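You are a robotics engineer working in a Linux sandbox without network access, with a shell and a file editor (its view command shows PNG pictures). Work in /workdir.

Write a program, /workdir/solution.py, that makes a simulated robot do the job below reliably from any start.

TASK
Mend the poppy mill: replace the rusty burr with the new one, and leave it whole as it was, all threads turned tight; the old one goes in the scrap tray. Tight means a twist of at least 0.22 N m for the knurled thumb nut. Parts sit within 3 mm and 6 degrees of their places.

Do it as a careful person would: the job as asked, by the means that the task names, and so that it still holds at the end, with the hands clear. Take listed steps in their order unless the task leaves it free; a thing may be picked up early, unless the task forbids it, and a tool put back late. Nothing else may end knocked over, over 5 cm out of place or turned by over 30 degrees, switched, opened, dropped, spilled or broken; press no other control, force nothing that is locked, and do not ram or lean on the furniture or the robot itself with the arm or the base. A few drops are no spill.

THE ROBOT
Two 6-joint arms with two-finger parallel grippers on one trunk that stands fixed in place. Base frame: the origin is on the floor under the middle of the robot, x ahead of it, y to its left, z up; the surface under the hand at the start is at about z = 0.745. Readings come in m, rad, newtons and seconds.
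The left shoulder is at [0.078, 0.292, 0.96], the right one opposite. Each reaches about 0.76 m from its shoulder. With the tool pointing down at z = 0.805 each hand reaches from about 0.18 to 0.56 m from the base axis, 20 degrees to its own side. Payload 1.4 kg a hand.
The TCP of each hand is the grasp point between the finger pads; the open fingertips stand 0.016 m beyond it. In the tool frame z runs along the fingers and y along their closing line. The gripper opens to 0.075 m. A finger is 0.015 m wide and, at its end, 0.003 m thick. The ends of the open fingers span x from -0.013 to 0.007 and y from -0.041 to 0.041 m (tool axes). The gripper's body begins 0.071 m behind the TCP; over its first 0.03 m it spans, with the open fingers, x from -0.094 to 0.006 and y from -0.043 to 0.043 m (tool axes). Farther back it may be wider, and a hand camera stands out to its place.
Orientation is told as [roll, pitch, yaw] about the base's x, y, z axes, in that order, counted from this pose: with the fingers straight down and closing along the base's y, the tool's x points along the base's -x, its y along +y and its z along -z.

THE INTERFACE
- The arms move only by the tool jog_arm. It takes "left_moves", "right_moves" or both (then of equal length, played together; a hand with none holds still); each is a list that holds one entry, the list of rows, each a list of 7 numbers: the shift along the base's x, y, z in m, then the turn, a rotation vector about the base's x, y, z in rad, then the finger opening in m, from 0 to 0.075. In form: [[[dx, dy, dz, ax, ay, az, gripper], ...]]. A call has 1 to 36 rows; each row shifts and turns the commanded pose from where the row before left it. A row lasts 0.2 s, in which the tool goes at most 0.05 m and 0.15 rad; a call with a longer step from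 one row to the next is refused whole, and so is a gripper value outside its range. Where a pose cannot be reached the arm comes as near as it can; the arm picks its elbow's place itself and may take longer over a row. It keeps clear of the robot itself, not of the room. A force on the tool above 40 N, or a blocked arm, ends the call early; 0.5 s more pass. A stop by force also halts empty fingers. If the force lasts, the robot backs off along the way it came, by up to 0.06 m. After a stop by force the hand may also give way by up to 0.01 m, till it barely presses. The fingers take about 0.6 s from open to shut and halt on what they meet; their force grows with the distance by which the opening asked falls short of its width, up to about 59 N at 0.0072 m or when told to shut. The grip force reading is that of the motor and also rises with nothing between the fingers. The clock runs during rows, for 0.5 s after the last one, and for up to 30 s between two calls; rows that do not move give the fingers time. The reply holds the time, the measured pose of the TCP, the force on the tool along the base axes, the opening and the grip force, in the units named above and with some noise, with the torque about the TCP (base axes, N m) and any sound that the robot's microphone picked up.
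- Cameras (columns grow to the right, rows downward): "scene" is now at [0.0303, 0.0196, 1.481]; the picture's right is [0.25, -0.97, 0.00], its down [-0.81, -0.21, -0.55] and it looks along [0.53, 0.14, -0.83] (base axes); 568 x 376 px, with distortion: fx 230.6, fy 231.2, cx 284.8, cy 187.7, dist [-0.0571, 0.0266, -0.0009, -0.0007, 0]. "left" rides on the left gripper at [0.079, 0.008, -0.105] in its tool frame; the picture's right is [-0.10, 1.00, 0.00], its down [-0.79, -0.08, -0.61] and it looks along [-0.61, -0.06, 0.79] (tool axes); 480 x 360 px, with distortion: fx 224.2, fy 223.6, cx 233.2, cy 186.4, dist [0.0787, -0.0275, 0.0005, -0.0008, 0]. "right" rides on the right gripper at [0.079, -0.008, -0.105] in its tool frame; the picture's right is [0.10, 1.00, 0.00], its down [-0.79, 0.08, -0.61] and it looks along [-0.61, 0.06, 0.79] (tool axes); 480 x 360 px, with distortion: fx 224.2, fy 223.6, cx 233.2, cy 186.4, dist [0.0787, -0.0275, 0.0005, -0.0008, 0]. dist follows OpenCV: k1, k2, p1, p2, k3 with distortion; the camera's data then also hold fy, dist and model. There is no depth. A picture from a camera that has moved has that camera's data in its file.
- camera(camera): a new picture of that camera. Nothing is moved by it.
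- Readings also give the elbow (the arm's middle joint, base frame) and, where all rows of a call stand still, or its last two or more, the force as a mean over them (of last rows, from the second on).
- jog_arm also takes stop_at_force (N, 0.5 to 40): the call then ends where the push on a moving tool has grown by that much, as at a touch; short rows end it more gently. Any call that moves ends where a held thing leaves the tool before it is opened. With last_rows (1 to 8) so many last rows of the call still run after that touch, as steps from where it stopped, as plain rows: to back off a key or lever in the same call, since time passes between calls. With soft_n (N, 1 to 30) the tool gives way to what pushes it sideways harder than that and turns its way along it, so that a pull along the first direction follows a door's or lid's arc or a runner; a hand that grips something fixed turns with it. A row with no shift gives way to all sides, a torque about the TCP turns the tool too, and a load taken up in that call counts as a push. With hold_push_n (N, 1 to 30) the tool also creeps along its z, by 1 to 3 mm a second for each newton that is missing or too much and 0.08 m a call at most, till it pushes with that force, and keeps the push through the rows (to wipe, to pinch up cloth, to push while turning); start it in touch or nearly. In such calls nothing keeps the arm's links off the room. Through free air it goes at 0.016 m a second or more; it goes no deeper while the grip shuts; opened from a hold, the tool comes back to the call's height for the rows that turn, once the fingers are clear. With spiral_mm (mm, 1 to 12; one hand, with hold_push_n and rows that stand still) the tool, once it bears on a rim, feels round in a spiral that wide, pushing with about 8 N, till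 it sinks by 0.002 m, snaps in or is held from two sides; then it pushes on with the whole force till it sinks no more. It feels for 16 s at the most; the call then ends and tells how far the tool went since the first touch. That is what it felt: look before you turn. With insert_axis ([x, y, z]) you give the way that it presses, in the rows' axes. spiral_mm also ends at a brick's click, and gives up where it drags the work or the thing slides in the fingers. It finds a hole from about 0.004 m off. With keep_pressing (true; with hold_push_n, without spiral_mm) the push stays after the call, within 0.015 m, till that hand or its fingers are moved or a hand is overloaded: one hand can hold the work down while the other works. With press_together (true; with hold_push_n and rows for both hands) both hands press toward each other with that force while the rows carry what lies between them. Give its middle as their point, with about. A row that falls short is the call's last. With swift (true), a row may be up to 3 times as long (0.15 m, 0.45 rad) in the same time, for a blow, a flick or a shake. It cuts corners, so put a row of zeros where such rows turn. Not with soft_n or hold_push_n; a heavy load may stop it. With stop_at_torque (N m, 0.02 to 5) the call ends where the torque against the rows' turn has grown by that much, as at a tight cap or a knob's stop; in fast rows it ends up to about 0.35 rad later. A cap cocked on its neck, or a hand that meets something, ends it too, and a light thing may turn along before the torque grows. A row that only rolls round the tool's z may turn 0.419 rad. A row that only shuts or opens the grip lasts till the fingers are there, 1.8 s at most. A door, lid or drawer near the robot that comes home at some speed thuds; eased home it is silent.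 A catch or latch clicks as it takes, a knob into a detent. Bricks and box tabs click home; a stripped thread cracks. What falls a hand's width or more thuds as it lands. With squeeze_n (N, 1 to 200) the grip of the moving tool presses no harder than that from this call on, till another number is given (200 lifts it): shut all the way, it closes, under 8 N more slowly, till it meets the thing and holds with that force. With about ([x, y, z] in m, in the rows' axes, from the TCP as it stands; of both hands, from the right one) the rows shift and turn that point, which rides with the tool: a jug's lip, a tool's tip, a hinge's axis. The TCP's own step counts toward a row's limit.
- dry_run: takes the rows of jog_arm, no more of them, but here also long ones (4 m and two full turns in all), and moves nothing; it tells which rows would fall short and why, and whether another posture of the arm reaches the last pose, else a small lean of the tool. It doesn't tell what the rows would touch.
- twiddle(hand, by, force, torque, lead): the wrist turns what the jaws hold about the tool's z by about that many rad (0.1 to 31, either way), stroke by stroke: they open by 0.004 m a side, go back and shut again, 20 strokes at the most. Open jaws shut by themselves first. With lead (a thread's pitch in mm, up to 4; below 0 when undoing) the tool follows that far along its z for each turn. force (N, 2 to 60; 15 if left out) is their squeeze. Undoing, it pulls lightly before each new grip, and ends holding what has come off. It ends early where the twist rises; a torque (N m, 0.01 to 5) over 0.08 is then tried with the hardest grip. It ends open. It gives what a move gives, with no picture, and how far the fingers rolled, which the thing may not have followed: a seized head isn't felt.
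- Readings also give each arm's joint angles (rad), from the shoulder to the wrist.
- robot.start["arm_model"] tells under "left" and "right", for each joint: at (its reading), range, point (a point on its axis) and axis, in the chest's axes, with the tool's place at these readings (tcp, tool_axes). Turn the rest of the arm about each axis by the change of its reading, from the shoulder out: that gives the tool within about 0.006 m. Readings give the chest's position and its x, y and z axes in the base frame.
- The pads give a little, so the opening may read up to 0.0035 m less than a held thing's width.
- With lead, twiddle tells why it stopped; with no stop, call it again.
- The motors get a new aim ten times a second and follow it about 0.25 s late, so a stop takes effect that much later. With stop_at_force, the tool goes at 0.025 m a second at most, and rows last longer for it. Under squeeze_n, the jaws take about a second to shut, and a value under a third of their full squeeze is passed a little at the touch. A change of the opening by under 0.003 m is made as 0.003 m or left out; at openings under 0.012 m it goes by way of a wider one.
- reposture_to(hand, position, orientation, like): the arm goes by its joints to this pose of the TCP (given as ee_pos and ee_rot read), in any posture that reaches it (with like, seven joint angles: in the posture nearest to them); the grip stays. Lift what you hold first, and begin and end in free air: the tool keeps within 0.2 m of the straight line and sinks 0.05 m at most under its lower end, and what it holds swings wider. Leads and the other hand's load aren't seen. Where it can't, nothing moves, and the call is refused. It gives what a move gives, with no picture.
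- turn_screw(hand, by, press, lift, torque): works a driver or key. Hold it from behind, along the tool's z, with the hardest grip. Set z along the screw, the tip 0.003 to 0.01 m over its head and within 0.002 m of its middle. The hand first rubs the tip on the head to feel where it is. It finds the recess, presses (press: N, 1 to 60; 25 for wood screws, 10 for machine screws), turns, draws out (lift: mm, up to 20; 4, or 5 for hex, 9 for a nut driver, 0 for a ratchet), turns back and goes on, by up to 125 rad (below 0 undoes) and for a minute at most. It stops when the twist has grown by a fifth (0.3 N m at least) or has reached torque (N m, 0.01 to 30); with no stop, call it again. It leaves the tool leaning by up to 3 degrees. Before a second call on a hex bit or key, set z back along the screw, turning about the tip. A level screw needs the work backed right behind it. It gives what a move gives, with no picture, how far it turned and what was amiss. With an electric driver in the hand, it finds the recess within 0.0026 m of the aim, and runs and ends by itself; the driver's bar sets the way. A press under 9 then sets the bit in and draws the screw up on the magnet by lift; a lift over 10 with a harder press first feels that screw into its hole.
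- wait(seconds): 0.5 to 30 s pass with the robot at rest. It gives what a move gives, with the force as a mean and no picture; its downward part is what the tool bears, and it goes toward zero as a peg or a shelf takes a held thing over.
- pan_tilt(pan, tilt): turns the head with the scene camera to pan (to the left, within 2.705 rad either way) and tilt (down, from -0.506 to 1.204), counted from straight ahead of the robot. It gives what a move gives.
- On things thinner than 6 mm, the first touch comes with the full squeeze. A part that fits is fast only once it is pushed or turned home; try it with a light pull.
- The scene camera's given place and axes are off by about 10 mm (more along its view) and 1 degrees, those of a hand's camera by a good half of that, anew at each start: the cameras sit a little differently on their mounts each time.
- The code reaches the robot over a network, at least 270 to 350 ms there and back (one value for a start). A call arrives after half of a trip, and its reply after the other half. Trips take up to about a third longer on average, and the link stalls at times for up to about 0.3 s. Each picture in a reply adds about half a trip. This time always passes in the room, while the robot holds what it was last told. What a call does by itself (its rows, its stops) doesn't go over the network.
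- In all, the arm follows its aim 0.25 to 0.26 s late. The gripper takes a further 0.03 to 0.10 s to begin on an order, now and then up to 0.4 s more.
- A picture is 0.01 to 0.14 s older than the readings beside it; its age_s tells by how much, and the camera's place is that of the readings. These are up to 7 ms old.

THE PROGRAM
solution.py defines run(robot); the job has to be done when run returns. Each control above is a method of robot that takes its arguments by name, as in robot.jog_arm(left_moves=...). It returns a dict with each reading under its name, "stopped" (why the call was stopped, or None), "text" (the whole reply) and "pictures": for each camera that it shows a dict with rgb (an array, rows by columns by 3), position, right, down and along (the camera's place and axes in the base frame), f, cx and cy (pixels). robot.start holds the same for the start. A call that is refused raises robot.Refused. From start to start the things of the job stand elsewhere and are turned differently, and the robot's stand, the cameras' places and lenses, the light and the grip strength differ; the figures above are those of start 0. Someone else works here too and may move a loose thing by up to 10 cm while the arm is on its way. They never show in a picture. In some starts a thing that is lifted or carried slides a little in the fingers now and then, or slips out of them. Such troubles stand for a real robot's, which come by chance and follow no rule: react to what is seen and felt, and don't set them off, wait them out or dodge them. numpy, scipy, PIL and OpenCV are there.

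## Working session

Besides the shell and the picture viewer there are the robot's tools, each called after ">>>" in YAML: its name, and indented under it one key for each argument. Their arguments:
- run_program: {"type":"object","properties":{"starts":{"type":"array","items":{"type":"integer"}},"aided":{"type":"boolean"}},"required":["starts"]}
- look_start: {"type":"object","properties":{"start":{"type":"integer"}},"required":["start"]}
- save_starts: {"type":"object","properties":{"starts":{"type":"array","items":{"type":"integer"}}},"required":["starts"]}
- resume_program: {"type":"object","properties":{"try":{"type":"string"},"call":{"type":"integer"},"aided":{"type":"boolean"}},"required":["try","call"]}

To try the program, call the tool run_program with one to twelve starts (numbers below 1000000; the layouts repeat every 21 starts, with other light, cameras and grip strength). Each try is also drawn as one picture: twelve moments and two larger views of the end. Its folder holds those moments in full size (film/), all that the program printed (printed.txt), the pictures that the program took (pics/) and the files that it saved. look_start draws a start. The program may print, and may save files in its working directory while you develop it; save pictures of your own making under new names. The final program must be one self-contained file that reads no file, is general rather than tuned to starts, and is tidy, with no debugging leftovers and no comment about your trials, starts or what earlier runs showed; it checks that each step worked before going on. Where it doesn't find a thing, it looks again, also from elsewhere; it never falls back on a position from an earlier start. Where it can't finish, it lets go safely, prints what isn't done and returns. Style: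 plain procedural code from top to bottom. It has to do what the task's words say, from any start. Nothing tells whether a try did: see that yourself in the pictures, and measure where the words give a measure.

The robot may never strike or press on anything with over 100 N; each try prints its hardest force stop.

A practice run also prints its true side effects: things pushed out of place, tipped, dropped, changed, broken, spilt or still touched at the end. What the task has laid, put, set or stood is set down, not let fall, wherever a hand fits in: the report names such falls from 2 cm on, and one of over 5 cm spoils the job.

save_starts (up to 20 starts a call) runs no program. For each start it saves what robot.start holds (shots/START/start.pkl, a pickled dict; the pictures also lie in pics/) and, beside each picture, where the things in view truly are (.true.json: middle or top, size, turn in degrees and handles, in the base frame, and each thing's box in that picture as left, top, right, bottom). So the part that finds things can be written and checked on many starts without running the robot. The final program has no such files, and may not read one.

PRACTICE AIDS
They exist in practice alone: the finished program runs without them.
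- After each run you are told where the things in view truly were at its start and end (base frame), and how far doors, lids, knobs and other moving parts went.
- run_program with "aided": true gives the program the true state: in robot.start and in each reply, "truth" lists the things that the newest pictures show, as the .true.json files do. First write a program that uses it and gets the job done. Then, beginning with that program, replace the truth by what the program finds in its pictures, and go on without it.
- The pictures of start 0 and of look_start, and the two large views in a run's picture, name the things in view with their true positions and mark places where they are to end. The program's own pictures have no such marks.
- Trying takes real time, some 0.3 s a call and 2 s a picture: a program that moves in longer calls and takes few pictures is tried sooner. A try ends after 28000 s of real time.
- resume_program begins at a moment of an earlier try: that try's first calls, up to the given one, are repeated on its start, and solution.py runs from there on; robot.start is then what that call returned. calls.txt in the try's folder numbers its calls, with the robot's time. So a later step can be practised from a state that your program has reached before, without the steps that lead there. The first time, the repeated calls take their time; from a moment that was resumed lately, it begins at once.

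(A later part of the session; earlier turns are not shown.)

```bash
cd /workdir && cat src/b_vision.py
```

```text
# ---------------------------------------------------------------- pictures

def make_view(picture):
    rgb = picture["rgb"].astype(np.float32)
    return SimpleNamespace(rgb=rgb, logs=np.log(rgb + 12), mask=np.zeros(rgb.shape[:2], np.uint8),
                           focus=np.array([picture["f"], picture.get("fy", picture["f"])]),
                           centre=np.array([picture["cx"], picture["cy"]]), dist=picture.get("dist", np.zeros(5)),
                           p=picture["position"] - TABLE * UP,
                           R=axes_of([picture["right"], picture["down"], picture["along"]]))


def pixels(view, points):
    local = (points - view.p) @ view.R
    x, y = np.moveaxis(local[..., :2] / np.maximum(local[..., 2:], MM), -1, 0)
    k1, k2, p1, p2, k3 = view.dist
    r2 = np.minimum(x * x + y * y, 2.2)
    scale = 1 + r2 * (k1 + r2 * (k2 + r2 * k3))
    bent = np.stack([x * scale + 2 * p1 * x * y + p2 * (r2 + 2 * x * x),
                     y * scale + p1 * (r2 + 2 * y * y) + 2 * p2 * x * y], -1)
    return bent * view.focus + view.centre


def sample(image, uv):
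    flat = uv.reshape(len(uv), -1, 2).astype(np.float32)
    values = cv2.remap(image, flat, None, cv2.INTER_LINEAR, borderMode=cv2.BORDER_REPLICATE)
    return values.reshape(uv.shape[:-1] + image.shape[2:])


def covered_by(mask, uv):
    """The mask's value at these pixels; all outside the picture counts as fully covered."""
    u, v = np.moveaxis(np.round(uv).astype(int), -1, 0)
    height, width = mask.shape
    inside = (u > 2) & (v > 2) & (u < width - 3) & (v < height - 3)
    return np.where(inside, mask[v * inside, u * inside], 255)


def paint(mask, view, points, value=255, convex=True):
    if ((points - view.p) @ view.R[:, 2]).min() > 0.002:
        corners = np.round(np.clip(pixels(view, points), -3000, 3000)).astype(np.int32)
        corners = cv2.convexHull(corners) if convex else corners
        cv2.fillPoly(mask, [corners], value)
        cv2.polylines(mask, [corners], True, value, 5)


def masked(view, things):
    """The view with these things blanked out."""
    result = SimpleNamespace(**vars(view))
    result.mask = view.mask.copy()
    for thing in things:
        for middle, band in cones(thing):
            paint(result.mask, view, thing.p + cone_points(middle, band, thing.power) @ thing.R.T)
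    return result


def look_from_head():
    return make_view(world.robot.camera(camera="scene")["pictures"]["scene"])


def place_view(arm, view):
    view.p, view.R = arm.p + arm.R @ arm.camera_p, arm.R @ arm.camera_R


def look(arm):
    """A picture of the hand's camera with the hand blanked out. The wrist may have crept on since
    the last reading; the camera's stated axes tell by how much."""
    view = make_view(world.robot.camera(camera=arm.name)["pictures"][arm.name])
    _, R, J = forward(arm, arm.q)
    set_joints(arm, arm.q + np.r_[0, 0, 0, solve(J[3:, 3:], turn_of(view.R @ arm.stated_camera_R.T @ R.T))])
    place_view(arm, view)
    finger = subdivide(np.r_[FINGER, FINGER_ROOT, FINGER[:1]], 8)[0]
    for shape in np.split(both_fingers(finger, arm.width), 2) + [subdivide(np.r_[RAIL, RAIL[:1]], 12)[0]]:
        paint(view.mask, view, arm.p + shape @ arm.R.T, convex=False)
    return view


# ---------------------------------------------------------------- fitting outlines

def trace(view, points, tangents, outward, pivot):
    """Edge points in a picture: pixel, outward normal, and how the pixel moves with a shift of the
    points and a turn about the pivot."""
    uv = pixels(view, points)
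    moves = np.stack([pixels(view, points + 1e-5 * axis) - uv for axis in np.eye(3)], -1) / 1e-5
    along = np.einsum("nij,nj->ni", moves, tangents)
    normal = along[:, ::-1] * [1, -1] / (norm(along, axis=1)[:, None] + 1e-12)
    normal *= np.where(np.einsum("ni,nij,nj->n", normal, moves, outward) < 0, -1, 1)[:, None]
    return SimpleNamespace(points=points, uv=uv, normal=normal, tint=np.zeros((len(uv), 3)),
                           slope=np.concatenate([moves, np.cross((points - pivot)[:, None], moves)], -1))


def select(edges, chosen):
    return SimpleNamespace(**{name: values[chosen] for name, values in vars(edges).items()})


def outline(view, thing, change=np.zeros(6)):
    """The edges of a thing that show in a view, after a change of its pose (shift and turn).
    Each has the number of its band; those within the thing's silhouette are flagged as inner."""
    p, R = thing.p + change[:3], turn(change[3:]) @ thing.R
    eye = (view.p - p) @ R
    cover, pieces = np.zeros_like(view.mask), []
    for level, (r0, z0, r1, z1) in enumerate(thing.bands):
        unit = circle(int(np.clip(r1 / (0.55 * MM), 24, 96)), thing.power)
        low, high, tangent = unit * r0 + z0 * UP, unit * r1 + z1 * UP, np.roll(unit, -1, 0) - np.roll(unit, 1, 0)
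        paint(cover, view, p + np.r_[low, high] @ R.T, level)
        facing = (np.cross(tangent, high - low) * (eye - low)).sum(1)
        near = facing > 0
        walls = np.flatnonzero(near != np.roll(near, 1))
        walls -= np.abs(facing[walls - 1]) < np.abs(facing[walls])
        if level == 0 or r0 > thing.bands[level - 1, 2] + MM or z0 > thing.bands[level - 1, 3] + MM:
            pieces.append((low[near], tangent[near], level, False))
        pieces.append((high[~near], tangent[~near], level, False))
        pieces += [(*subdivide(np.array([low[i], high[i]]), int((z1 - z0) / (3 * MM))), level, False) for i in walls]
    for middle, band in thing.extras:
        paint(cover, view, p + cone_points(middle, band) @ R.T, int(np.searchsorted(thing.bands[:, 3], band[1])))
    if thing.bore:
        pieces.append((high[near], tangent[near], level, True))
        pieces.append((circle(12) * thing.bore + z1 * UP, np.cross(UP, circle(12)), level, True))
    points, tangents = (np.concatenate([piece[i] for piece in pieces]) for i in (0, 1))
    edges = trace(view, p + points @ R.T, tangents @ R.T, points * [1, 1, 0] @ R.T, p)
    edges.level, edges.inner = (np.concatenate([[piece[i]] * len(piece[0]) for piece in pieces]) for i in (2, 3))
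    edges.inner = edges.inner > 0
    edges.shown = covered_by(np.maximum(cover, view.mask), edges.uv) <= edges.level
    return edges


def edge_strength(steps, tint):
    """A step in colour counts along the edge's tint, or by its size where the edge has none."""
    return np.where(tint.any(-1), np.maximum((steps * tint).sum(-1), 0), norm(steps, axis=-1))


def find_edges(view, edges, window):
    """How far along its normal the best edge lies from each point, and how strong that edge is."""
    offsets = np.arange(-window - 1.5, window + 1.6, 0.5)
    beside = np.array([-1.0, 0.0, 1.0])[:, None] * (edges.normal[:, ::-1] * [-1, 1])[:, None, None]
    across = offsets[:, None, None] * edges.normal[:, None, None]
    profile = sample(view.rgb, edges.uv[:, None, None] + across + beside).mean(2)
    strength, offsets = edge_strength(profile[:, 4:] - profile[:, :-4], edges.tint[:, None]), offsets[3:-3]
    before, here, after = strength[:, :-2], strength[:, 1:-1], strength[:, 2:]
    score = ((here >= before) & (here > after)) * here * np.exp(-0.5 * (offsets / window) ** 2)
    best = np.arange(len(score)), score.argmax(1)
    bend = np.minimum(before[best] - 2 * here[best] + after[best], -1e-6)
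    return offsets[best[1]] + 0.25 * (before[best] - after[best]) / bend, here[best] * (score[best] > 0)


def refine(view, edges_at, doubt, change, windows):
    """Draw edges onto those of the picture. Gives the change of pose, the doubt left in it, and
    the share of the edges that the picture bears out."""
    doubt_left, share = doubt, 0.0
    for window in windows:
        edges = edges_at(change)
        if len(edges.uv) < 8:
            return change, doubt, 0.0
        offset, strength = find_edges(view, edges, window)
        slope = np.einsum("ni,nij->nj", edges.normal, edges.slope)
        found = strength > np.where(edges.tint.any(1), 8, 14)
        offset = np.where(found, offset, 0) + slope @ change
        for _ in range(4):
            miss = offset - slope @ change
            weights = found / (1 + (4 * miss / window) ** 2) / 0.5 ** 2
            doubt_left = inv(inv(doubt) + slope.T @ (weights[:, None] * slope))
            change = doubt_left @ slope.T @ (weights * offset)
        share = np.mean(found & (np.abs(offset - slope @ change) < 1))
    return change, doubt_left, share


def scatter(view, edges, doubt):
    """The change of pose, among many within the doubt, that puts most points on edges."""
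    random = np.random.default_rng(0)
    root, best = np.linalg.cholesky(doubt), np.zeros(6)
    for spread, gap in ((1.3, 2.0), (0.5, 1.5), (0.2, 1.0)) if len(edges.uv) else ():
        trials = best + spread * np.r_[np.zeros((1, 6)), random.normal(size=(700, 6))]
        uv = edges.uv + np.einsum("nij,tj->tni", edges.slope, trials @ root.T)
        steps = sample(view.rgb, uv + gap * edges.normal) - sample(view.rgb, uv - gap * edges.normal)
        score = np.tanh(edge_strength(steps, edges.tint) / 60).mean(1) - 0.003 * (trials ** 2).sum(1)
        best = trials[score.argmax()]
    return root @ best


def fit(view, thing, doubt):
    """Correct the pose of a thing whose place is nearly known. Gives the share of edges seen."""
    def edges_at(change):
        edges = outline(view, thing, change)
        return select(edges, edges.shown)

    change, _, share = refine(view, edges_at, doubt, scatter(view, edges_at(np.zeros(6)), doubt), (3, 2, 2))
    if share > 0.5:
        thing.p, thing.R = thing.p + change[:3], turn(change[3:]) @ thing.R
    return share


def sweep(view, thing, reach):
    """Slide a thing's silhouette over the table, within a reach in x and y.
    Gives the best score, which is at most 1, with its place and axes."""
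    pixel = norm(thing.p - view.p) / view.focus[0]
    gap = max(1.5, 0.14 * thing.bands[:, 2].max() / pixel)
    xs, ys = (np.linspace(-r, r, 2 * int(r / (0.7 * gap * pixel)) + 3) for r in np.ones(2) * reach)
    tone = cv2.GaussianBlur(view.logs @ thing.hue, (0, 0), gap / 3)
    best = -1.0, thing.p, thing.R
    for yaw in np.arange(0, 90, 90 if thing.power == 2 else 10) * DEG:
        edges = outline(view, thing, np.r_[0, 0, 0, yaw * UP])
        edges = select(edges, ~edges.inner & (edges.level < 2))
        for x in xs:
            shifts = np.c_[np.full(len(ys), x), ys, np.zeros(len(ys))]
            uv = pixels(view, edges.points + shifts[:, None])
            contrast = sample(tone, uv + gap * edges.normal) - sample(tone, uv - gap * edges.normal)
            shown = covered_by(view.mask, uv) == 0
            score = (np.tanh(np.maximum(contrast, -0.3)) * shown).sum(1) / np.maximum(shown.sum(1), 0.55 * len(edges.uv))
            if score.max() > best[0]:
                best = score.max(), thing.p + shifts[score.argmax()], turn(yaw * UP) @ thing.R
    return best


def measure_yaw(view, thing, span):
    """Turn a thing about its axis, by up to the span, to where its marks lie on edges.
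    Gives how well they stand out there, or 0 if they do not."""
    points, tangents = thing.marks
    angles = np.arange(-np.pi, np.pi, DEG)
    scores = []
    for angle in angles:
        R = thing.R @ turn(angle * UP)
        edges = trace(view, thing.p + points @ R.T, tangents @ R.T, points, thing.p)
        steps = sample(view.rgb, edges.uv + edges.normal) - sample(view.rgb, edges.uv - edges.normal)
        shown = covered_by(view.mask, edges.uv) == 0
        scores.append((np.tanh(norm(steps, axis=1) / 70) * shown).sum() / max(shown.sum(), 0.5 * len(shown)))
    scores = np.array(scores) - np.median(scores)
    best = np.where(np.abs(angles) <= span, scores, -1).argmax()
    if scores[best] < 0.12:
        return 0.0
    around = np.arange(-6, 7)
    weights = np.maximum(scores[(best + around) % len(scores)] - 0.6 * scores[best], 0)
    thing.R = thing.R @ turn((angles[best] + np.average(around, weights=weights) * DEG) * UP)
    return scores[best]


# ---------------------------------------------------------------- what the pictures tell

def calibrate_camera(arm):
    """Find how the hand's camera truly sits by the outline of the open fingers."""
    view = look(arm)
    view.p, view.R = arm.camera_p, arm.camera_R
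    points, tangents = (values[3:] for values in subdivide(FINGER, 6))
    points, tangents = both_fingers(points, arm.width), np.r_[tangents, tangents * [1, -1, 1]]

    def edges_at(change):
        moved = view.p + change[:3] + (points - view.p) @ turn(change[3:]).T
        edges = trace(view, moved, tangents, tangents, view.p)
        along = pixels(view, moved + 0.01 * tangents) - edges.uv
        edges.normal = along[:, ::-1] * [1, -1] * np.sign(points[:, 1:2]) / norm(along, axis=1)[:, None]
        edges.tint[:] = 0.58
        return edges

    edges = edges_at(np.zeros(6))
    tone = cv2.GaussianBlur(view.logs.mean(2), (0, 0), 2.0)
    shifts = np.mgrid[-16:17, -10:11, -18:19:2].reshape(3, -1).T * MM @ view.R.T
    uv = pixels(view, points + shifts[:, None])
    score = np.clip(sample(tone, uv + edges.normal) - sample(tone, uv - edges.normal), -0.05, 0.15).mean(1)
    doubt = np.diag(np.repeat([0.01, 0.008], 3) ** 2)
    change, _, share = refine(view, edges_at, doubt, np.r_[shifts[score.argmax()], 0, 0, 0], (5, 3, 2, 2))
    if share > 0.6:
        back = turn(-change[3:])
        arm.camera_p, arm.camera_R = arm.camera_p - back @ change[:3], back @ arm.camera_R
    return share > 0.6


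def sight_mill(arm, view):
    """Fit the mill in a view and correct the arm's errors by it. Tells whether it was seen."""
    keep = 0.0 if arm.checked_at is None else np.exp(-norm(arm.q - arm.checked_at) / 0.6)
    fade = np.ones(len(arm.errors))
    fade[REMAINDER] = keep
    arm.errors = arm.errors * fade
    arm.doubt = arm.doubt * np.outer(fade, fade) + np.diag((1 - fade ** 2) * (ERROR_SPREAD * (2.5 if arm.part else 1)) ** 2)
    set_joints(arm, arm.q)
    place_view(arm, view)
    mill = mill_shape()
    clear = masked(view, [arm.part] if arm.part else [])
    slopes = -error_slopes(arm)
    slopes[:3] += np.cross(slopes[3:].T, mill.p - arm.p).T
    doubt = slopes @ arm.doubt @ slopes.T + 1e-10 * np.eye(6)

    def edges_at(change, levels=99):
        edges = outline(clear, mill, change)
        edges.tint[edges.level == 0] = 0.7, -0.7, 0
        return select(edges, edges.shown & (edges.level != 1) & (edges.level < levels))

    score, p, _ = sweep(clear, world.foot, 3 * np.sqrt(doubt[0, 0] + doubt[1, 1]) + 0.004)
    if score < 0.5:
        return False
    change, doubt_left, _ = refine(clear, lambda change: edges_at(change, 1), doubt, np.r_[p - mill.p, 0, 0, 0], (10, 5, 3))
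    change = change + scatter(clear, edges_at(change), 2 * doubt_left)
    change, doubt_left, share = refine(clear, edges_at, doubt, change, (3, 2, 2))
    if share < 0.55 or change @ solve(doubt, change) > 60:
        return False
    gain = arm.doubt @ slopes.T @ inv(doubt)
    arm.errors = arm.errors + gain @ change
    arm.doubt = arm.doubt - gain @ (doubt - doubt_left) @ gain.T
    arm.checked_at = arm.q
    set_joints(arm, arm.q)
    place_view(arm, view)
    return True


def sight_held(arm, view):
    """Measure how the held part sits between the fingers. Tells whether it was seen."""
    part = arm.part
    closing, axis = arm.R[:, 1], part.R[:, 2]
    axes = np.kron(np.eye(2), np.c_[np.cross(closing, axis), closing, axis])
    for scale in (1, 3):
        spread = np.array([2.5 * MM * scale, 0.6 * MM, 1.2 * MM * scale, 0.3 * DEG, 1.5 * DEG * scale, 0.1 * DEG])
        if fit(view, part, axes @ np.diag(spread ** 2) @ axes.T) > 0.5:
            arm.hold_p, arm.hold_R = arm.R.T @ (part.p - arm.p), arm.R.T @ part.R
            return True
    return False


def sight_on_table(view, thing, reach, height_doubt):
    """Look for an upright thing round its last known place. Tells whether it was seen."""
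    others = [other for other in world.things if other is not thing and other.place != "lost"]
    clear = masked(view, others + [mill_shape()])
    before = thing.p, thing.R
    score, thing.p, thing.R = sweep(clear, thing, reach)
    if score > 0.5:
        spread = np.r_[[2 * MM + height_doubt] * 2, height_doubt, 0.7 * DEG, 0.7 * DEG, (0.1 if thing.power == 2 else 5) * DEG]
        if fit(clear, thing, np.diag(spread ** 2)) > 0.5:
            thing.R = turn(yaw_of(thing.R) * UP)
            return True
    thing.p, thing.R = before
    return False
```

```bash
cd /workdir && cat src/c_plan.py && cat dev.py hooks.py
```

```text
# ---------------------------------------------------------------- choosing attitudes and spots

def obstacles(ignored):
    """Upright cylinders (x, y, radius, top) round all that stands on the table but the ignored
    things. Of an ignored mill the crank's knob still counts."""
    solids = [(thing, cones(thing)) for thing in world.things
              if thing.place == "table" and thing is not world.foot and thing not in ignored]
    mill = mill_shape()
    solids.append((mill, mill.extras[-1:] if world.foot in ignored else cones(mill)))
    rows = [[*(thing.p + thing.R @ middle)[:2], max(r0, r1) * (1 if thing.power == 2 else 1.35), thing.p[2] + top]
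            for thing, parts in solids for middle, (r0, _, r1, top) in parts]
    return np.array(rows + [[*world.board[:2], 0.115, 0.012]] * (world.new not in ignored)).reshape(-1, 4)


def clearance(points, cylinders):
    beside = norm(points[:, None, :2] - cylinders[:, :2], axis=2) - cylinders[:, 2]
    return np.maximum(beside, points[:, 2:] - cylinders[:, 3]).min(initial=1.0)


def opening_for(part):
    return min(part.width + 0.022, WIDE_OPEN)


def attitudes(arm, part, place, choices, on_mill=False):
    """Those of the choices (yaw, lean) in which the hand can take a part at a place and lift it
    straight up without touching anything else, roomy ones first."""
    cylinders = obstacles([part, world.foot] if on_mill else [part])
    hand = np.r_[BODY, both_fingers(subdivide(np.r_[FINGER, FINGER_ROOT], 3)[0], opening_for(part))]
    p = place + part.grip * UP
    top = (AXLE_TOP + 0.009 if on_mill else 0.09) + part.grip
    cramped = []
    for yaw, lean in choices:
        R = attitude(yaw, lean)
        if abs(wrap(yaw - bearing(arm, p))) < 120 * DEG and clearance(p + hand @ R.T, cylinders) > 0.008:
            q, room = joints_for(arm, np.r_[p[:2], top], R)
            room = min(room, joints_for(arm, p, R, q)[1]) if room > 0.02 else room
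            if room > 0.1:
                yield yaw, lean
            elif room > 0.02:
                cramped.append((-room, yaw, lean))
    for _, yaw, lean in sorted(cramped):
        yield yaw, lean


def first(options, what):
    for option in options:
        return option
    raise Trouble(f"there is no way to {what}")


def sideways(arm, p, leans):
    """Choices with the hand turned across the arm, where it reaches far although it leans back."""
    yaws = (95, 100, 104, 107, 110, 112, 114, 85, 70, -95, -104, -110, 50, -70, 25, -50, 0, -25)
    return [(bearing(arm, p) + yaw * DEG, lean) for lean in leans for yaw in yaws]


def ahead(arm, p, leans):
    yaws = (0, 15, -15, 30, -30, 50, -50, 70, -70, 90, -90)
    return [(bearing(arm, p) + yaw * DEG, lean) for yaw in yaws for lean in leans]


def mill_attitude(part):
    """The hopper is held with the crank between the fingers. For all else the hand leans back, so
    that the axle passes in front of it and the camera looks down along the axle."""
    arm, place = world.left, world.foot.p + part.seat * UP
    choices = sideways(arm, place, np.array([-20, -26]) * DEG)
    if part is world.hopper:
        choices = [(yaw_of(part.R if part.place == "mill" else world.runner.R) + (side + skew) * DEG, lean * DEG)
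                   for lean in (0, 8, -10, 15, -20, 22, 28) for skew in (0, 10, -10, 22, -22) for side in (0, 180)]
    return first(attitudes(arm, part, place, choices, True), f"reach the {part.name} on the mill")


def free_spots(part, near):
    """Places on the bare table in front of the mill with room for a part and the fingers, nearest first.
    The tall hopper stays out of the hand's way at the mill, and all stays off the spot for the right hand."""
    cylinders = obstacles([])
    if part is not world.old and world.old.place == "mill":
        cylinders = np.r_[cylinders, [[*world.handover[:2], 0.11 if part.extras else 0.04, 1]]]
    if part.extras:
        cylinders = np.r_[cylinders, [[*world.foot.p[:2], 0.15, 1]]]
    spots = np.mgrid[0.26:0.43:0.02, -0.16:0.51:0.02, 0:1].reshape(3, -1).T
    spots = spots[np.argsort(norm(spots - near, axis=1))]
    return [spot for spot in spots if clearance(spot[None] - UP, cylinders) > part.width / 2 + 0.04]


def gaze(arm, target, yaw, lean, height):
    """Bring the hand to where its camera sees a point just short of the finger tips, or as near
    to that as the arm reaches. The yaw is counted from the arm's own direction."""
    out = bearing(arm, target)
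    R = attitude(out + yaw, lean)
    beside = np.array([0.018, 0.0, 0.0])
    ray = R @ (beside - arm.camera_p)
    p = target - R @ beside
    p = p + ray * (height - p[2]) / ray[2]
    for _ in range(40):
        if joints_for(arm, p, R)[1] > 0.05:
            return travel(arm, p, R)
        p = p - 0.01 * heading(out)
    raise Trouble(f"the {arm.name} hand finds no place to look from")


def rest(arm):
    travel(arm, np.array([0.24, 0.47 * arm.side, 0.22]), attitude(0.6 * arm.side, 0.1))
"""development harness: builds sol.py, records, replays and logs"""
import sys,os,pickle,importlib.util,traceback,time,glob
import numpy as np, cv2
from scipy.spatial.transform import Rotation as Rot
np.set_printoptions(precision=1,suppress=True,linewidth=220)
def source(): return ''.join(open(f).read() for f in sorted(glob.glob('/workdir/src/*.py')))
def load(text=None,path='/tmp/sol_%d.py'%os.getpid()):
    open(path,'w').write(text or source())
    spec=importlib.util.spec_from_file_location('sol',path); m=importlib.util.module_from_spec(spec); spec.loader.exec_module(m); return m
class End(BaseException): pass
class Refused(Exception): pass
def records(folder):
    out=[]
    with open(folder+'/rec.pkl','rb') as f:
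        while True:
            try: out.append(pickle.load(f))
            except Exception: return out
def pack(r):
    r=dict(r); r['pictures']={k:{**p,'rgb':cv2.imencode('.png',p['rgb'],[cv2.IMWRITE_PNG_COMPRESSION,1])[1]} for k,p in r.get('pictures',{}).items()}; return r
def unpack(r):
    r=dict(r); r['pictures']={k:{**p,'rgb':cv2.imdecode(p['rgb'],1)} for k,p in r.get('pictures',{}).items()}; return r
def total(kw,h):
    d=np.zeros(3); R=np.eye(3)
    for row in kw.get(h+'_moves',[[]])[0]: d=d+row[:3]; R=Rot.from_rotvec(row[3:6]).as_matrix()@R
    return d,R
class Robot:
    def __init__(s,live=None,old=None,upto=None,save=None):
        s.live=live; s.old=old or []; s.upto=len(s.old)-1 if upto is None else upto; s.n=0; s.f=open(save,'wb') if save else None
        s.Refused=live.Refused if live else Refused; s.truth={}; s.t=0; s.last=None; s.log=print
        s.start=unpack(s.old[0][2]) if old else live.start; s.put('start',{},s.start)
        s.owed={h:(np.zeros(3),np.eye(3)) for h in('left','right')}
    def put(s,k,kw,r):
        if s.f: pickle.dump((k,kw,pack(r)),s.f); s.f.flush()
        s.t=r.get('time_s',s.t); s.reply=r
        if 'left_width' in r: s.last=r
        if r.get('pictures'):
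            s.seen={t['name']:t for t in r.get('truth',[]) if 'centre' in t}; s.truth.update(s.seen)
    def __getattr__(s,k):
        def call(**kw):
            s.n+=1
            if s.old and s.n<=s.upto:
                k0,kw0,r=s.old[s.n]
                if k0!=k or any((h+'_moves' in kw)!=(h+'_moves' in kw0) for h in s.owed): raise End(f'replay diverges at {s.n}: {k0} vs {k}')
                r=unpack(r)
                for h,(d,R) in s.owed.items():
                    (d1,R1),(d0,R0)=total(kw,h),total(kw0,h)
                    s.owed[h]=(np.zeros(3),np.eye(3)) if r.get('stopped') and h+'_moves' in kw else (d+d1-d0,R1@R@R0.T)
                kw=kw0
            elif not s.live: s.n-=1; raise End('end of record')
            else:
                for h,(d,R) in s.owed.items():
                    if h+'_moves' in kw and (np.abs(d).max()>1e-7 or np.abs(R-np.eye(3)).max()>1e-7):
                        rows=[list(x) for x in kw[h+'_moves'][0]]; w=Rot.from_matrix(R).as_rotvec(); s.log('owed',d*1000,np.degrees(w))
                        n=int(max(np.linalg.norm(d)/.04,np.linalg.norm(w)/.14))+1
                        kw[h+'_moves']=[[[*(d/n).tolist(),*(w/n).tolist(),rows[0][6]]]*n+rows[-(36-n):]]; s.owed[h]=(np.zeros(3),np.eye(3))
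                r=getattr(s.live,k)(**kw)
            s.put(k,kw,r)
            x=' | '.join(l for l in r.get('text','').split('\n') if l and not l.startswith(('time_s','left_','right_','chest','head pan','left j','right j')))
            if k=='jog_arm' and (r['stopped'] or x): s.log('  !!',r['stopped'],x[:200])
            return r
        return call
def run(robot,resume=None,main=None,patch=None,stop=None):
    import hooks
    text=source(); open('sol.py','w').write(text); sol=load(text)
    old=records('/workdir/runs/'+resume[0]) if resume else None
    r=Robot(robot,old,resume[1] if resume else None,'rec.pkl'); f=open('log.txt','w')
    if patch: patch(sol,r)
    hooks.install(sol,r,f,stop=stop)
    t=time.time()
    try: (main or (lambda sol,r:sol.run(r)))(sol,r)
    except End as e: print('End',e)
    except Exception as e: traceback.print_exc(file=f); print('EXC',repr(e)[:200])
    f.flush(); print('calls',r.n,'t',r.t,'real',round(time.time()-t))
import numpy as np, cv2, os, inspect
from dev import End
TRUE={'rusty burr':'rusty burr','new burr':'new burr','runner':'dark runner','hopper':'brass hopper','collar':'thrust collar','nut':'knurled thumb nut','cap':'axle cap','mill':'poppy mill foot','scrap tray':'scrap tray'}
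HALF={'rusty burr':6,'new burr':6,'runner':10,'hopper':23.5,'collar':6,'nut':7,'cap':8,'mill':76,'scrap tray':11}
def install(sol,r,f,draw=None,stop=None,data=None):
    W=sol.world; depth=[0]
    def log(*a): print(f'{r.n:3d} {r.t:5.1f}','  '*depth[0],*a,file=f,flush=True)
    r.log=log; sol.log=log
    def name(x):
        if hasattr(x,'name'): return x.name
        if isinstance(x,np.ndarray) and x.shape==(3,): return str((x*1000).round())
        if isinstance(x,(float,np.floating)): return '%.3f'%x
        return str(x) if isinstance(x,(int,str)) else ''
    def vs(thing):
        if thing is None or thing.p is None or W.foot.p is None: return ''
        c=(thing.p+thing.R[:,2]*HALF[thing.name]/1000-W.foot.p)*1000; s=f'{thing.name} rel={c} yaw={np.degrees(sol.yaw_of(thing.R)):.1f} tilt={np.degrees(thing.R[:2,2])}'
        t=r.seen.get(TRUE[thing.name]); m=r.truth.get('poppy mill foot')
        if t and m and r.reply.get('pictures'): s+=f" ERR={c-(np.array(t['centre'])-np.r_[m['centre'][:2],.745])*1000} tyaw={t['yaw']} ttilt={t['tilt']}"
        return s
    def armst(a): return f'p={(a.p-(W.foot.p if W.foot.p is not None else 0))*1000} yaw={np.degrees(sol.yaw_of(a.R)):.0f} w={a.width*1000:.1f}'
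    def wrap(n,after=None,enter=False):
        if not hasattr(sol,n): return
        fn=getattr(sol,n)
        def g(*a,**k):
            if enter: log('>',n,*[name(x) for x in a]); depth[0]+=1
            if stop and stop==(n,*[name(x) for x in a][:len(stop)-1]): raise End('stop at %s'%(stop,))
            try: out=fn(*a,**k)
            except Exception as e:
                if enter: log('EXC',repr(e))
                raise
            finally: depth[0]-=enter
            if after: after(out,*a,**k)
            return out
        setattr(sol,n,g)
    last={}
    def on_refine(out,view,edges_at,doubt,change,windows): last.update(view=view,edges=edges_at(out[0]),out=out,doubt=doubt)
    def pic(tag,extra=None):
        if draw and 'view' in last:
            v,e=last['view'],last['edges']; im=v.rgb[:,:,::-1].copy(); im[v.mask>0]=im[v.mask>0]*.8+[40,0,0]
            im=cv2.resize(np.clip(im,0,255).astype(np.uint8),None,fx=3,fy=3,interpolation=cv2.INTER_CUBIC)
            uv=e.uv if extra is None else extra
            for u,w in uv:
                if abs(u)<2000 and abs(w)<2000: cv2.circle(im,(int((u+.5)*24-4),int((w+.5)*24-4)),8,(0,255,255) if extra is None else (255,0,255),-1,cv2.LINE_AA,3)
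            c=np.clip((np.percentile(uv,5,0)+np.percentile(uv,95,0))*1.5,0,[1440,1080]) if len(uv) else [720,540]; h=int(np.clip(np.ptp(uv,axis=0).max()*1.5+40,120,540)) if len(uv) else 540
            if im.shape[1]==1440:
                x0=int(np.clip(c[0]-h,0,1440-2*h)); y0=int(np.clip(c[1]-h,0,1080-2*h)); im=cv2.resize(cv2.rotate(im[y0:y0+2*h,x0:x0+2*h],cv2.ROTATE_180),(480,480),interpolation=cv2.INTER_AREA if h>240 else cv2.INTER_CUBIC)
            cv2.imwrite(f'{draw}/{r.n:03d}_{tag}.png',im)
    def res():
        if 'out' not in last: return ''
        c,d,s=last['out']; return f"share={s:.2f} n={len(last['edges'].uv)} d={c[:3]*1000}{np.degrees(c[3:])} sd={np.sqrt(np.diag(d))[3]*57.3:.2f}"
    def keep(kind,thing,view,arm=None):
        if data is not None and 'view' in last: data.append(dict(kind=kind,n=r.n,view=last['view'],thing=sol.SimpleNamespace(**vars(thing)),mill=W.foot.p,truth=dict(r.seen),arm=arm and sol.SimpleNamespace(**vars(arm)),out=last['out'],doubt=last['doubt']))
    def on_mill(out,arm,view):
        log('mill',out,res(),last.get('sweep',''),'|',vs(arm.part)); pic('mill')
        if out: keep('mill',sol.mill_shape(),view,arm)
        last.clear()
    def on_held(out,arm,view):
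        log('held',out,res(),'hold',arm.hold_p*1000,'lean %.1f'%np.degrees(sol.held_lean(arm))); pic('held')
        if out: keep('held',arm.part,view,arm)
        last.clear()
    def on_table(out,view,thing,*a):
        log('table',out,res(),last.get('sweep',''),vs(thing)); pic('table')
        if out: keep('table',thing,view)
        last.clear()
    def on_yaw(out,view,thing,span):
        log('yaw',out,vs(thing)); last.update(view=view,edges=None); pic('yaw_'+thing.name[:3],sol.pixels(view,thing.p+thing.marks[0]@thing.R.T)); last.clear()
    def on_sweep(out,view,thing,reach):
        last['sweep']='sweep=%.2f'%out[0]
        if view.mask.shape[1]!=480:
            t=r.truth.get(TRUE[thing.name]); log('head',thing.name,'%.2f'%out[0],out[1]*1000,t and (out[1][:2]-t['centre'][:2])*1000)
    def on_cam(out,arm): log('camera',out,res(),arm.camera_p*1000); pic('fingers'); last.clear()
    wrap('refine',on_refine); wrap('sweep',on_sweep); wrap('sight_mill',on_mill); wrap('sight_held',on_held); wrap('sight_on_table',on_table); wrap('measure_yaw',on_yaw); wrap('calibrate_camera',on_cam)
    def on_drive(out,arm,path,push=0,**k):
        p=sol.true_pose(arm,path[-1])[0]; log('drive',len(path),'push',push,armst(arm),'miss',(arm.p-p)*1000,'' if not arm.part else f'part={(arm.part.p-W.foot.p)*1000}')
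    wrap('drive',on_drive); wrap('nudge',lambda o,arm,p,*a,**k:log('nudge miss',(arm.p-p)*1000)); wrap('set_fingers',lambda o,arm,g:log('fingers',g,armst(arm)))
    wrap('twist',lambda o,arm:log('twist %.2f'%o,'Tz',r.last['left_ft_torque'][2]))
    for n in('survey','calibrate','pull_off','park','set_down','unscrew','scrap_rusty_burr','pick_up','put_on','fetch','thread_on','slide_home','screw_down','find_on_table','find_from_head','recover','finish','take_off','find_mill','find_lost'): wrap(n,enter=True)
```

```bash
cd /workdir && cat src/d_steps.py
```

```text
# ---------------------------------------------------------------- finding things

def find_from_head(things):
    for pan, tilt in ((0.1, 0.95), (0.45, 0.9), (-0.3, 0.9), (0.1, 0.75)):
        read(world.robot.pan_tilt(pan=pan, tilt=tilt))
        view = look_from_head()
        for thing in things:
            thing.p = np.array([0.45, 0.05, 0.006 if thing is world.new else 0.0])
            score, thing.p, thing.R = sweep(view, thing, (0.21, 0.48))
            if score > 0.55:
                things = [other for other in things if other is not thing]
        if not things:
            return
    raise Trouble("the " + " and the ".join(thing.name for thing in things) + " cannot be found")


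def calibrate(arm, angles):
    """Look at the mill from several sides (yaw, lean) to learn the arm's errors. Gives the views."""
    views, mounted = [], False
    for yaw, lean in angles * 2:
        gaze(arm, world.foot.p + 0.05 * UP, yaw * DEG * arm.side, lean * DEG, 0.195 if views else 0.23)
        mounted = mounted or calibrate_camera(arm)
        if mounted:
            view = look(arm)
            views += [view] * sight_mill(arm, view)
        if len(views) == len(angles):
            return views
    raise Trouble(f"the {arm.name} camera does not make out the mill")


def find_crank(views):
    sightings = [(measure_yaw(view, world.hopper, np.pi), yaw_of(world.hopper.R)) for view in views]
    score, yaw = max(sightings)
    if not score:
        raise Trouble("the crank cannot be made out")
    world.crank_yaw, world.hopper.R = yaw, turn(yaw * UP)


def check_mill(arm):
    """A picture that shows the mill, taken from where the hand is if it can be."""
    view = look(arm)
    if arm.part:
        sight_held(arm, view)
    if not sight_mill(arm, view):
        raise Trouble("the mill is not seen where it stood")
    return view


def find_on_table(arm, thing, height_doubt):
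    """Look for a thing from where the hand is, then from above and from other sides."""
    for yaw, lean, reach in ((None, None, 0.03), (0, 5, 0.14), (60, 0, 0.14), (-60, 0, 0.2)):
        if yaw is not None:
            gaze(arm, thing.p, yaw * DEG, lean * DEG, 0.16)
        view = look(arm)
        if sight_on_table(view, thing, reach, height_doubt):
            return view
    raise Trouble(f"the {thing.name} cannot be found")


# ---------------------------------------------------------------- taking and leaving parts

def grasp(arm, part):
    """Shut the fingers on a part, which settles between them. Tells whether they hold it."""
    set_fingers(arm, 0.0)
    if abs(arm.width - part.width) > 0.0045:
        set_fingers(arm, opening_for(part))
        return False
    closing, axis = arm.R[:, 1], part.R[:, 2]
    R = turn(np.cross(closing, axis) * (closing @ axis)) @ part.R
    middle = arm.R.T @ (part.p + part.grip * axis - arm.p) * [1, 0, 1]
    arm.hold_R = arm.R.T @ R
    arm.hold_p = middle - part.grip * arm.hold_R[:, 2]
    arm.part, arm.checked_at, part.place, part.left_at = part, None, "hand", None
    set_joints(arm, arm.q)
    return True


def release(arm, place):
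    part, arm.part, arm.checked_at = arm.part, None, None
    part.place, part.R = place, turn(yaw_of(part.R) * UP)
    set_fingers(arm, opening_for(part))


def held_pose(arm, place, yaw):
    """The hand's pose, at a given yaw, that has the held part upright at a place."""
    R = turn((yaw + yaw_of(arm.part.R) - yaw_of(arm.R)) * UP) @ arm.hold_R.T
    return place - R @ arm.hold_p, R


def held_lean(arm):
    axis = arm.hold_R[:, 2]
    return np.arctan2(-axis[0], -axis[2])


def set_down(arm, place, yaw):
    """Lower the held part until it bears on what is under it, let go, and see that it lies there."""
    part = arm.part
    travel(arm, *held_pose(arm, place + 0.012 * UP, yaw))
    height = place[2] - MM
    for _ in range(6):
        go(arm, *held_pose(arm, np.r_[place[:2], height], yaw), step=0.008, push=2.5)
        if part.p[2] > height - 0.003:
            break
        height = part.p[2] - 0.003
    else:
        raise Trouble(f"the {part.name} finds nothing to rest on")
    part.left_at = arm, arm.q, arm.hold_p
    release(arm, "table")
    go(arm, arm.p + (part.bands[-1, 3] - part.grip + 0.03) * UP, arm.R)
    find_on_table(arm, part, MM)


def parking(arm, part, near):
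    """Spots and yaws at which the held part can be set down."""
    for spot in free_spots(part, near):
        lean = held_lean(arm)
        choices = sideways(arm, spot, [lean])[:3] if lean < -12 * DEG else ahead(arm, spot, [lean])
        for yaw, _ in attitudes(arm, part, spot, choices):
            if not part.extras or norm(spot + 0.07 * heading(yaw + yaw_of(part.R) - yaw_of(arm.R)) - world.foot.p) > 0.2:
                yield spot, yaw


def recall_height(arm, part):
    """How high the table is under a part by the arm's model: known if this arm set it there.
    Gives the doubt in that height."""
    if not part.left_at or part.left_at[0] is not arm:
        return 0.005
    p, R, _ = true_pose(arm, part.left_at[1])
    part.p = np.r_[part.p[:2], (p + R @ part.left_at[2])[2]]
    return MM


def pick_up(arm, part, choose):
    """Take a part from the table in an attitude that choose() gives for it as it lies.
    Tells whether there was such an attitude."""
    height_doubt = recall_height(arm, part)
    arm.opening = opening_for(part)
    for _ in range(5):
        choice = next(choose(), None)
        if choice is None:
            return False
        aimed_at, aimed_yaw, R = part.p, yaw_of(part.R), attitude(*choice)
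        travel(arm, part.p + (part.bands[-1, 3] + 0.03) * UP, R)
        hover = arm.p
        view = find_on_table(arm, part, height_doubt)
        if part in (world.new, world.runner, world.hopper):
            R_known = part.R
            measure_yaw(view, part, np.pi if part.extras else np.pi / 2)
            if part.extras and abs(wrap(yaw_of(part.R) - aimed_yaw)) < 7 * DEG:
                part.R = R_known
        if norm(part.p - aimed_at) > 0.015 or norm(arm.p - hover) > 0.01 or abs(wrap(yaw_of(part.R) - aimed_yaw)) > 6 * DEG:
            continue
        go_exactly(arm, part.p + part.grip * UP, R, 0.0015, step=0.02)
        if grasp(arm, part):
            go(arm, arm.p + 0.015 * UP, arm.R, step=0.01, free=False)
            return True
    raise Trouble(f"the {part.name} cannot be picked up")


# ---------------------------------------------------------------- taking the mill apart

def pull_off(part):
    """Lift the topmost part off the axle. Tells whether it came; if not, it is let go again."""
    arm = world.left
    R = attitude(*mill_attitude(part))
    arm.opening = opening_for(part)
    for _ in range(3):
        travel(arm, world.foot.p + min(part.p[2] + part.grip + 0.03, AXLE_TOP + 0.012 + part.grip) * UP, R)
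        view = check_mill(arm)
        if part is world.runner:
            follow_pins(view)
        if part is world.old:
            world.old.R = world.runner.R
            measure_yaw(view, part, np.pi / 2)
            world.foot.R = part.R
        go_exactly(arm, part.p + part.grip * UP, R, MM, step=0.015)
        if grasp(arm, part):
            break
    else:
        raise Trouble(f"the {part.name} cannot be gripped")
    world.stack.pop()
    yaw, start = yaw_of(arm.R), part.p[2]
    go(arm, *held_pose(arm, world.foot.p + (start + 0.008) * UP, yaw), step=0.004, push=-12 if part is world.cap else -4)
    if part is world.nut and part.p[2] < start + 0.005:
        release(arm, "mill")
        part.p = world.foot.p + start * UP
        world.stack.append(part)
        return False
    go(arm, *held_pose(arm, world.foot.p + (AXLE_TOP + 0.009) * UP, yaw), step=0.015, free=False)
    if part.p[2] < AXLE_TOP:
        raise Trouble(f"the {part.name} does not come off")
    check_mill(arm)
    return True


def follow_pins(view):
    """The runner's pins tell more exactly than the loose crank how the hopper was turned."""
    world.runner.R = turn(world.hopper_yaw * UP)
    if measure_yaw(view, world.runner, 20 * DEG):
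        world.hopper.R = turn(wrap(yaw_of(world.runner.R) - world.hopper_yaw) * UP) @ world.hopper.R
        world.hopper_yaw = yaw_of(world.runner.R)


def park(part, near):
    arm = world.left
    set_down(arm, *first(parking(arm, part, near), f"park the {part.name}"))


def nut_strokes():
    """The yaws between which the hand can swing round the nut, and the lean that this takes."""
    arm, p = world.left, world.foot.p + 0.146 * UP
    out = bearing(arm, p)
    options = ((out - span * DEG, out + span * DEG, lean * DEG) for span in (105, 90, 75, 60, 45) for lean in (0, 8, 14, 20, 26)
               if all(joints_for(arm, p, attitude(out + share * span * DEG, lean * DEG))[1] > 0.04 for share in (0, 1, -1, 0.5, -0.5)))
    return first(options, "turn the nut")


def swing(arm, yaw, lean, height, swing_step, **options):
    """Turn the hand about the axle."""
    out = bearing(arm, world.foot.p)
    path = [arm.q]
    for share in np.linspace(0, 1, 13)[1:]:
        between = (1 - share) * (out + wrap(yaw_of(arm.R) - out)) + share * yaw
        path.append(joints_for(arm, world.foot.p + height * UP, attitude(between, lean), path[-1])[0])
    return drive(arm, pace(arm, path, 0.06, swing_step), swift=True, **options)


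def grip_nut(yaw, lean):
    """Swing the open hand to a yaw and shut it on the nut."""
    arm, nut = world.left, world.nut
    height = nut.p[2] + 0.0095
    set_fingers(arm, 0.062)
    swing(arm, yaw, lean, height, 0.42)
    if norm(world.foot.p + height * UP - arm.p) > 0.0025:
        go_exactly(arm, world.foot.p + height * UP, attitude(yaw, lean), 0.002)
    set_fingers(arm, 0.0)
    if abs(arm.width - nut.width) > 0.004:
        raise Trouble("the nut is not between the fingers")
    return height


def reach_nut(yaw, lean):
    arm = world.left
    arm.opening = 0.062
    travel(arm, world.nut.p + 0.03 * UP, attitude(yaw, lean))
    check_mill(arm)
    go(arm, world.nut.p + 0.0095 * UP, attitude(yaw, lean), step=0.015)


def unscrew(turns):
    arm, nut = world.left, world.nut
    low, high, lean = nut_strokes()
    reach_nut(low, lean)
    stroke = (high - low) / (2 * np.pi)
    for _ in range(int(np.ceil(turns / stroke))):
        height = grip_nut(low, lean)
        swing(arm, high, lean, height + stroke * PITCH, 0.3, free=False)
        nut.p = np.r_[nut.p[:2], min(nut.p[2] + stroke * PITCH, nut.seat + FREE_TURNS * PITCH)]
    set_fingers(arm, opening_for(nut))


def take_apart():
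    near = world.foot.p - 0.12 * heading(bearing(world.left, world.foot.p))
    for part in world.stack[::-1]:
        if part is world.nut:
            unscrew(FREE_TURNS + 0.3)
        if part is world.hopper:
            world.hopper_yaw = yaw_of(part.R)
        for _ in range(4):
            if pull_off(part):
                break
            unscrew(1.0)
        else:
            raise Trouble("the nut does not come off")
        if part is world.old:
            set_down(world.left, *first(handover_spots(), "hand over the rusty burr"))
        else:
            park(part, near)


# ---------------------------------------------------------------- the rusty burr

def tray_attitude():
    arm = world.right
    choices = ahead(arm, world.tray.p, np.array([24, 30, 36]) * DEG)
    return first((choice for choice in choices
                  if joints_for(arm, world.tray.p + 0.07 * UP, attitude(*choice))[1] > 0.08), "reach the scrap tray")


def handover_spots():
    """Spots, with the left hand's yaw, where that hand can leave the rusty burr and the right one can take it."""
    lean = tray_attitude()[1]
    for spot in free_spots(world.old, world.handover):
        if any(attitudes(world.right, world.old, spot, ahead(world.right, spot, [lean]))):
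            for yaw, _ in attitudes(world.left, world.old, spot, sideways(world.left, spot, [-20 * DEG])):
                yield spot, yaw


def scrap_rusty_burr():
    arm, burr, tray = world.right, world.old, world.tray
    rest(world.left)
    calibrate(arm, [(0, 20), (-30, 10), (30, 20)])
    gaze(arm, tray.p, 0, 20 * DEG, 0.14)
    find_on_table(arm, tray, 0.005)
    lean = tray_attitude()[1]
    if not pick_up(arm, burr, lambda: attitudes(arm, burr, burr.p, ahead(arm, burr.p, [lean]))):
        raise Trouble("the right hand cannot reach the rusty burr")
    sight_held(arm, look(arm))
    for _ in range(4):
        aimed_at, yaw = tray.p, tray_attitude()[0]
        travel(arm, *held_pose(arm, tray.p + 0.05 * UP, yaw))
        find_on_table(arm, tray, 0.003)
        if norm(tray.p - aimed_at) < 0.015:
            break
    tray.place = "filled"
    set_down(arm, tray.p + 0.004 * UP, yaw)
    if norm((burr.p - tray.p)[:2]) > 0.035:
        raise Trouble("the rusty burr is not in the scrap tray")
    tray.place = "table"
    rest(arm)


# ---------------------------------------------------------------- building the mill up

def keyed_yaw(part):
    """The yaw that a part has to have on the mill, and the turn after which it looks the same."""
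    if part is world.new:
        return yaw_of(world.foot.R), np.pi
    if part is world.runner:
        return world.crank_yaw, np.pi
    if part is world.hopper:
        return yaw_of(world.runner.R), 2 * np.pi
    return None


def fetch(part, yaw, lean):
    """Pick a part up so that it suits the mill with the hand in the given attitude. Where it
    cannot be taken like that as it lies, first lay it somewhere better."""
    arm, key = world.left, keyed_yaw(part)

    def suitable():
        choices = sideways(arm, part.p, [lean])
        if key:
            choices = [(yaw + yaw_of(part.R) - key[0] + extra + slack * DEG, lean)
                       for slack in (0, 5, -5) for extra in np.arange(0, 6, key[1])]
        return attitudes(arm, part, part.p, choices if part.p[0] < 0.46 else [])

    def any_way():
        choices = ahead(arm, part.p, np.array([26, 32]) * DEG)
        if part.extras:
            choices = [(yaw_of(part.R) + side, tilt * DEG) for tilt in (0, 10, 20) for side in (0, np.pi)]
        return attitudes(arm, part, part.p, choices)

    def better_spots():
        for spot in free_spots(part, part.p):
            for next_yaw, _ in attitudes(arm, part, spot, sideways(arm, spot, [lean])[:2]):
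                choices = ahead(arm, spot, [held_lean(arm)])
                if key:
                    lay = next_yaw - yaw + key[0] - yaw_of(part.R) + yaw_of(arm.R)
                    choices = [(lay + extra, held_lean(arm)) for extra in np.arange(0, 6, key[1])]
                for lay_yaw, _ in attitudes(arm, part, spot, choices):
                    yield spot, lay_yaw

    for _ in range(3):
        if pick_up(arm, part, suitable):
            return
        if not pick_up(arm, part, any_way):
            break
        view = look(arm)
        if sight_held(arm, view) and part is world.new:
            measure_held_yaw(view)
        set_down(arm, *first(better_spots(), f"lay the {part.name} within reach"))
    raise Trouble(f"the {part.name} is out of reach")


def measure_held_yaw(view):
    arm = world.left
    if measure_yaw(view, arm.part, 15 * DEG):
        arm.hold_R = arm.R.T @ arm.part.R


def thread_on(part, yaw):
    """Get the held part over the tip of the axle: look at both, then feel round the best guess."""
    arm, foot = world.left, world.foot
    radius = part.bands[:, 2].max()
    offsets = [(radius + 0.014) * heading(yaw)] + [(radius + 0.025) * heading(yaw + side * np.pi / 2) for side in (1, -1)]
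    poses = [held_pose(arm, foot.p + offset + (AXLE_TOP + 0.009) * UP, yaw) for offset in offsets + [np.zeros(3)]]
    travel(arm, *first((pose for pose in poses if joints_for(arm, *pose)[1] > 0.01), "reach the axle"))
    view = check_mill(arm)
    if part is world.new:
        measure_yaw(masked(view, [part, SimpleNamespace(**{**vars(mill_shape()), "bands": mill_shape().bands[-1:]})]), foot, 15 * DEG)
    if part in (world.new, world.runner):
        measure_held_yaw(view)
    go(arm, *held_pose(arm, foot.p + (AXLE_TOP + 0.008) * UP, yaw), step=0.02)
    tries = [np.zeros(3)] * 2 + list(circle(6) * 1.6 * MM) + list(circle(10) * 3 * MM)
    for number, offset in enumerate(tries):
        go_exactly(arm, *held_pose(arm, foot.p + offset + (AXLE_TOP + 0.003) * UP, yaw), 0.5 * MM, step=0.01)
        if number == 0:
            check_mill(arm)
            nudge(arm, held_pose(arm, foot.p + (AXLE_TOP + 0.003) * UP, yaw)[0], 0.5 * MM)
        go(arm, arm.p - (part.p[2] - AXLE_TOP + 0.002) * UP, arm.R, step=0.004, push=4)
        if part is world.cap:
            drive(arm, [arm.q], push=14)
        if part.p[2] < AXLE_TOP - 0.005:
            return
        if number % 4 == 0:
            check_mill(arm)
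        go(arm, arm.p + 0.005 * UP, arm.R, free=False)
    raise Trouble(f"the {part.name} does not go onto the axle")


def slide_home(part, seat):
    """Slide the held part down the axle. One with holes is turned to and fro till it drops onto its pins."""
    arm, key = world.left, keyed_yaw(part)
    yaw = yaw_of(arm.R)
    if key:
        yaw += wrap(key[0] - yaw_of(part.R), key[1])
    for extra in (0, 2.5, -2.5, 5, -5, 7.5, -7.5, 10, -10) if key else (0, 0, 0):
        if part.p[2] > seat + 0.012 or extra:
            go(arm, *held_pose(arm, world.foot.p + (seat + 0.011) * UP, yaw + extra * DEG), step=0.015, free=False)
        go(arm, *held_pose(arm, world.foot.p + seat * UP, yaw + extra * DEG), step=0.004, push=18 if part is world.cap else 4)
        if part.p[2] < seat + 0.002:
            return
    raise Trouble(f"the {part.name} does not go home")


def put_on(part):
    arm = world.left
    seat = part.seat + (FREE_TURNS * PITCH if part is world.nut else 0)
    yaw, lean = mill_attitude(part)
    fetch(part, yaw, lean)
    thread_on(part, yaw)
    slide_home(part, seat)
    release(arm, "mill")
    part.p = world.foot.p + seat * UP
    world.stack.append(part)
    go(arm, world.foot.p + min(seat + part.grip + 0.03, AXLE_TOP + 0.012 + part.grip) * UP, arm.R, step=0.02)
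    view = check_mill(arm)
    if part is world.runner:
        part.R = turn(world.crank_yaw * UP)
        measure_yaw(view, part, 20 * DEG)


def twist(arm):
    """The clockwise torque on what the hand holds, from how far the wrist falls short of its aim."""
    return STIFFNESS[5] * (arm.side * (arm.q + arm.bias - arm.command)[5] - arm.friction[5])


def screw_down():
    arm, nut = world.left, world.nut
    low, high, lean = nut_strokes()
    reach_nut(high, lean)
    turns = 0.0
    while turns < FREE_TURNS + 3:
        height, yaw, felt = grip_nut(high, lean), high, 0.0
        while yaw > low + 0.01:
            safe = 2 * np.pi * (FREE_TURNS - 0.9 - turns)
            step = min(yaw - low, 0.25 if felt > 0.16 else max(safe, 0.8))
            yaw, turns = yaw - step, turns + step / (2 * np.pi)
            nut.p = np.r_[nut.p[:2], max(nut.p[2] - PITCH * step / (2 * np.pi), nut.seat)]
            swing(arm, yaw, lean, nut.p[2] + 0.0095, 0.3, free=False)
            if turns > FREE_TURNS - 1:
                send(arm, [arm.command])
            felt = twist(arm)
            if felt > TWIST and turns > FREE_TURNS - 1:
                nut.p = world.foot.p + nut.seat * UP
                set_fingers(arm, opening_for(nut))
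                return
    raise Trouble("the nut does not get tight")


def build_up():
    for part in (world.new, world.runner, world.hopper, world.collar, world.nut, world.cap):
        put_on(part)
        if part is world.nut:
            screw_down()


# ---------------------------------------------------------------- the job

def set_up(robot):
    world.robot = robot
    world.left, world.right = make_arm(robot.start, "left", 1), make_arm(robot.start, "right", -1)
    make_things()
    read(robot.start)
    for arm in (world.left, world.right):
        arm.command = arm.q
        p, R, _ = forward(arm, arm.q)
        view = make_view(robot.start["pictures"][arm.name])
        arm.camera_p, arm.camera_R = R.T @ (view.p - p) - GRIP_POINT, R.T @ view.R
        arm.stated_camera_R = arm.camera_R


def survey():
    rest(world.right)
    rest(world.left)
    find_from_head([world.foot, world.new, world.tray])
    world.foot.R = np.eye(3)
    move_mill(world.foot.p)
    world.board = world.new.p
    find_crank(calibrate(world.left, [(0, 10), (-55, 12), (-105, -12), (50, 12), (105, -20)]))
    world.handover = np.array([0.3, -0.08, 0.0])
    world.handover = first(handover_spots(), "hand over the rusty burr")[0]


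def run(robot):
    set_up(robot)
    survey()
    take_apart()
    scrap_rusty_burr()
    build_up()
    rest(world.left)
```

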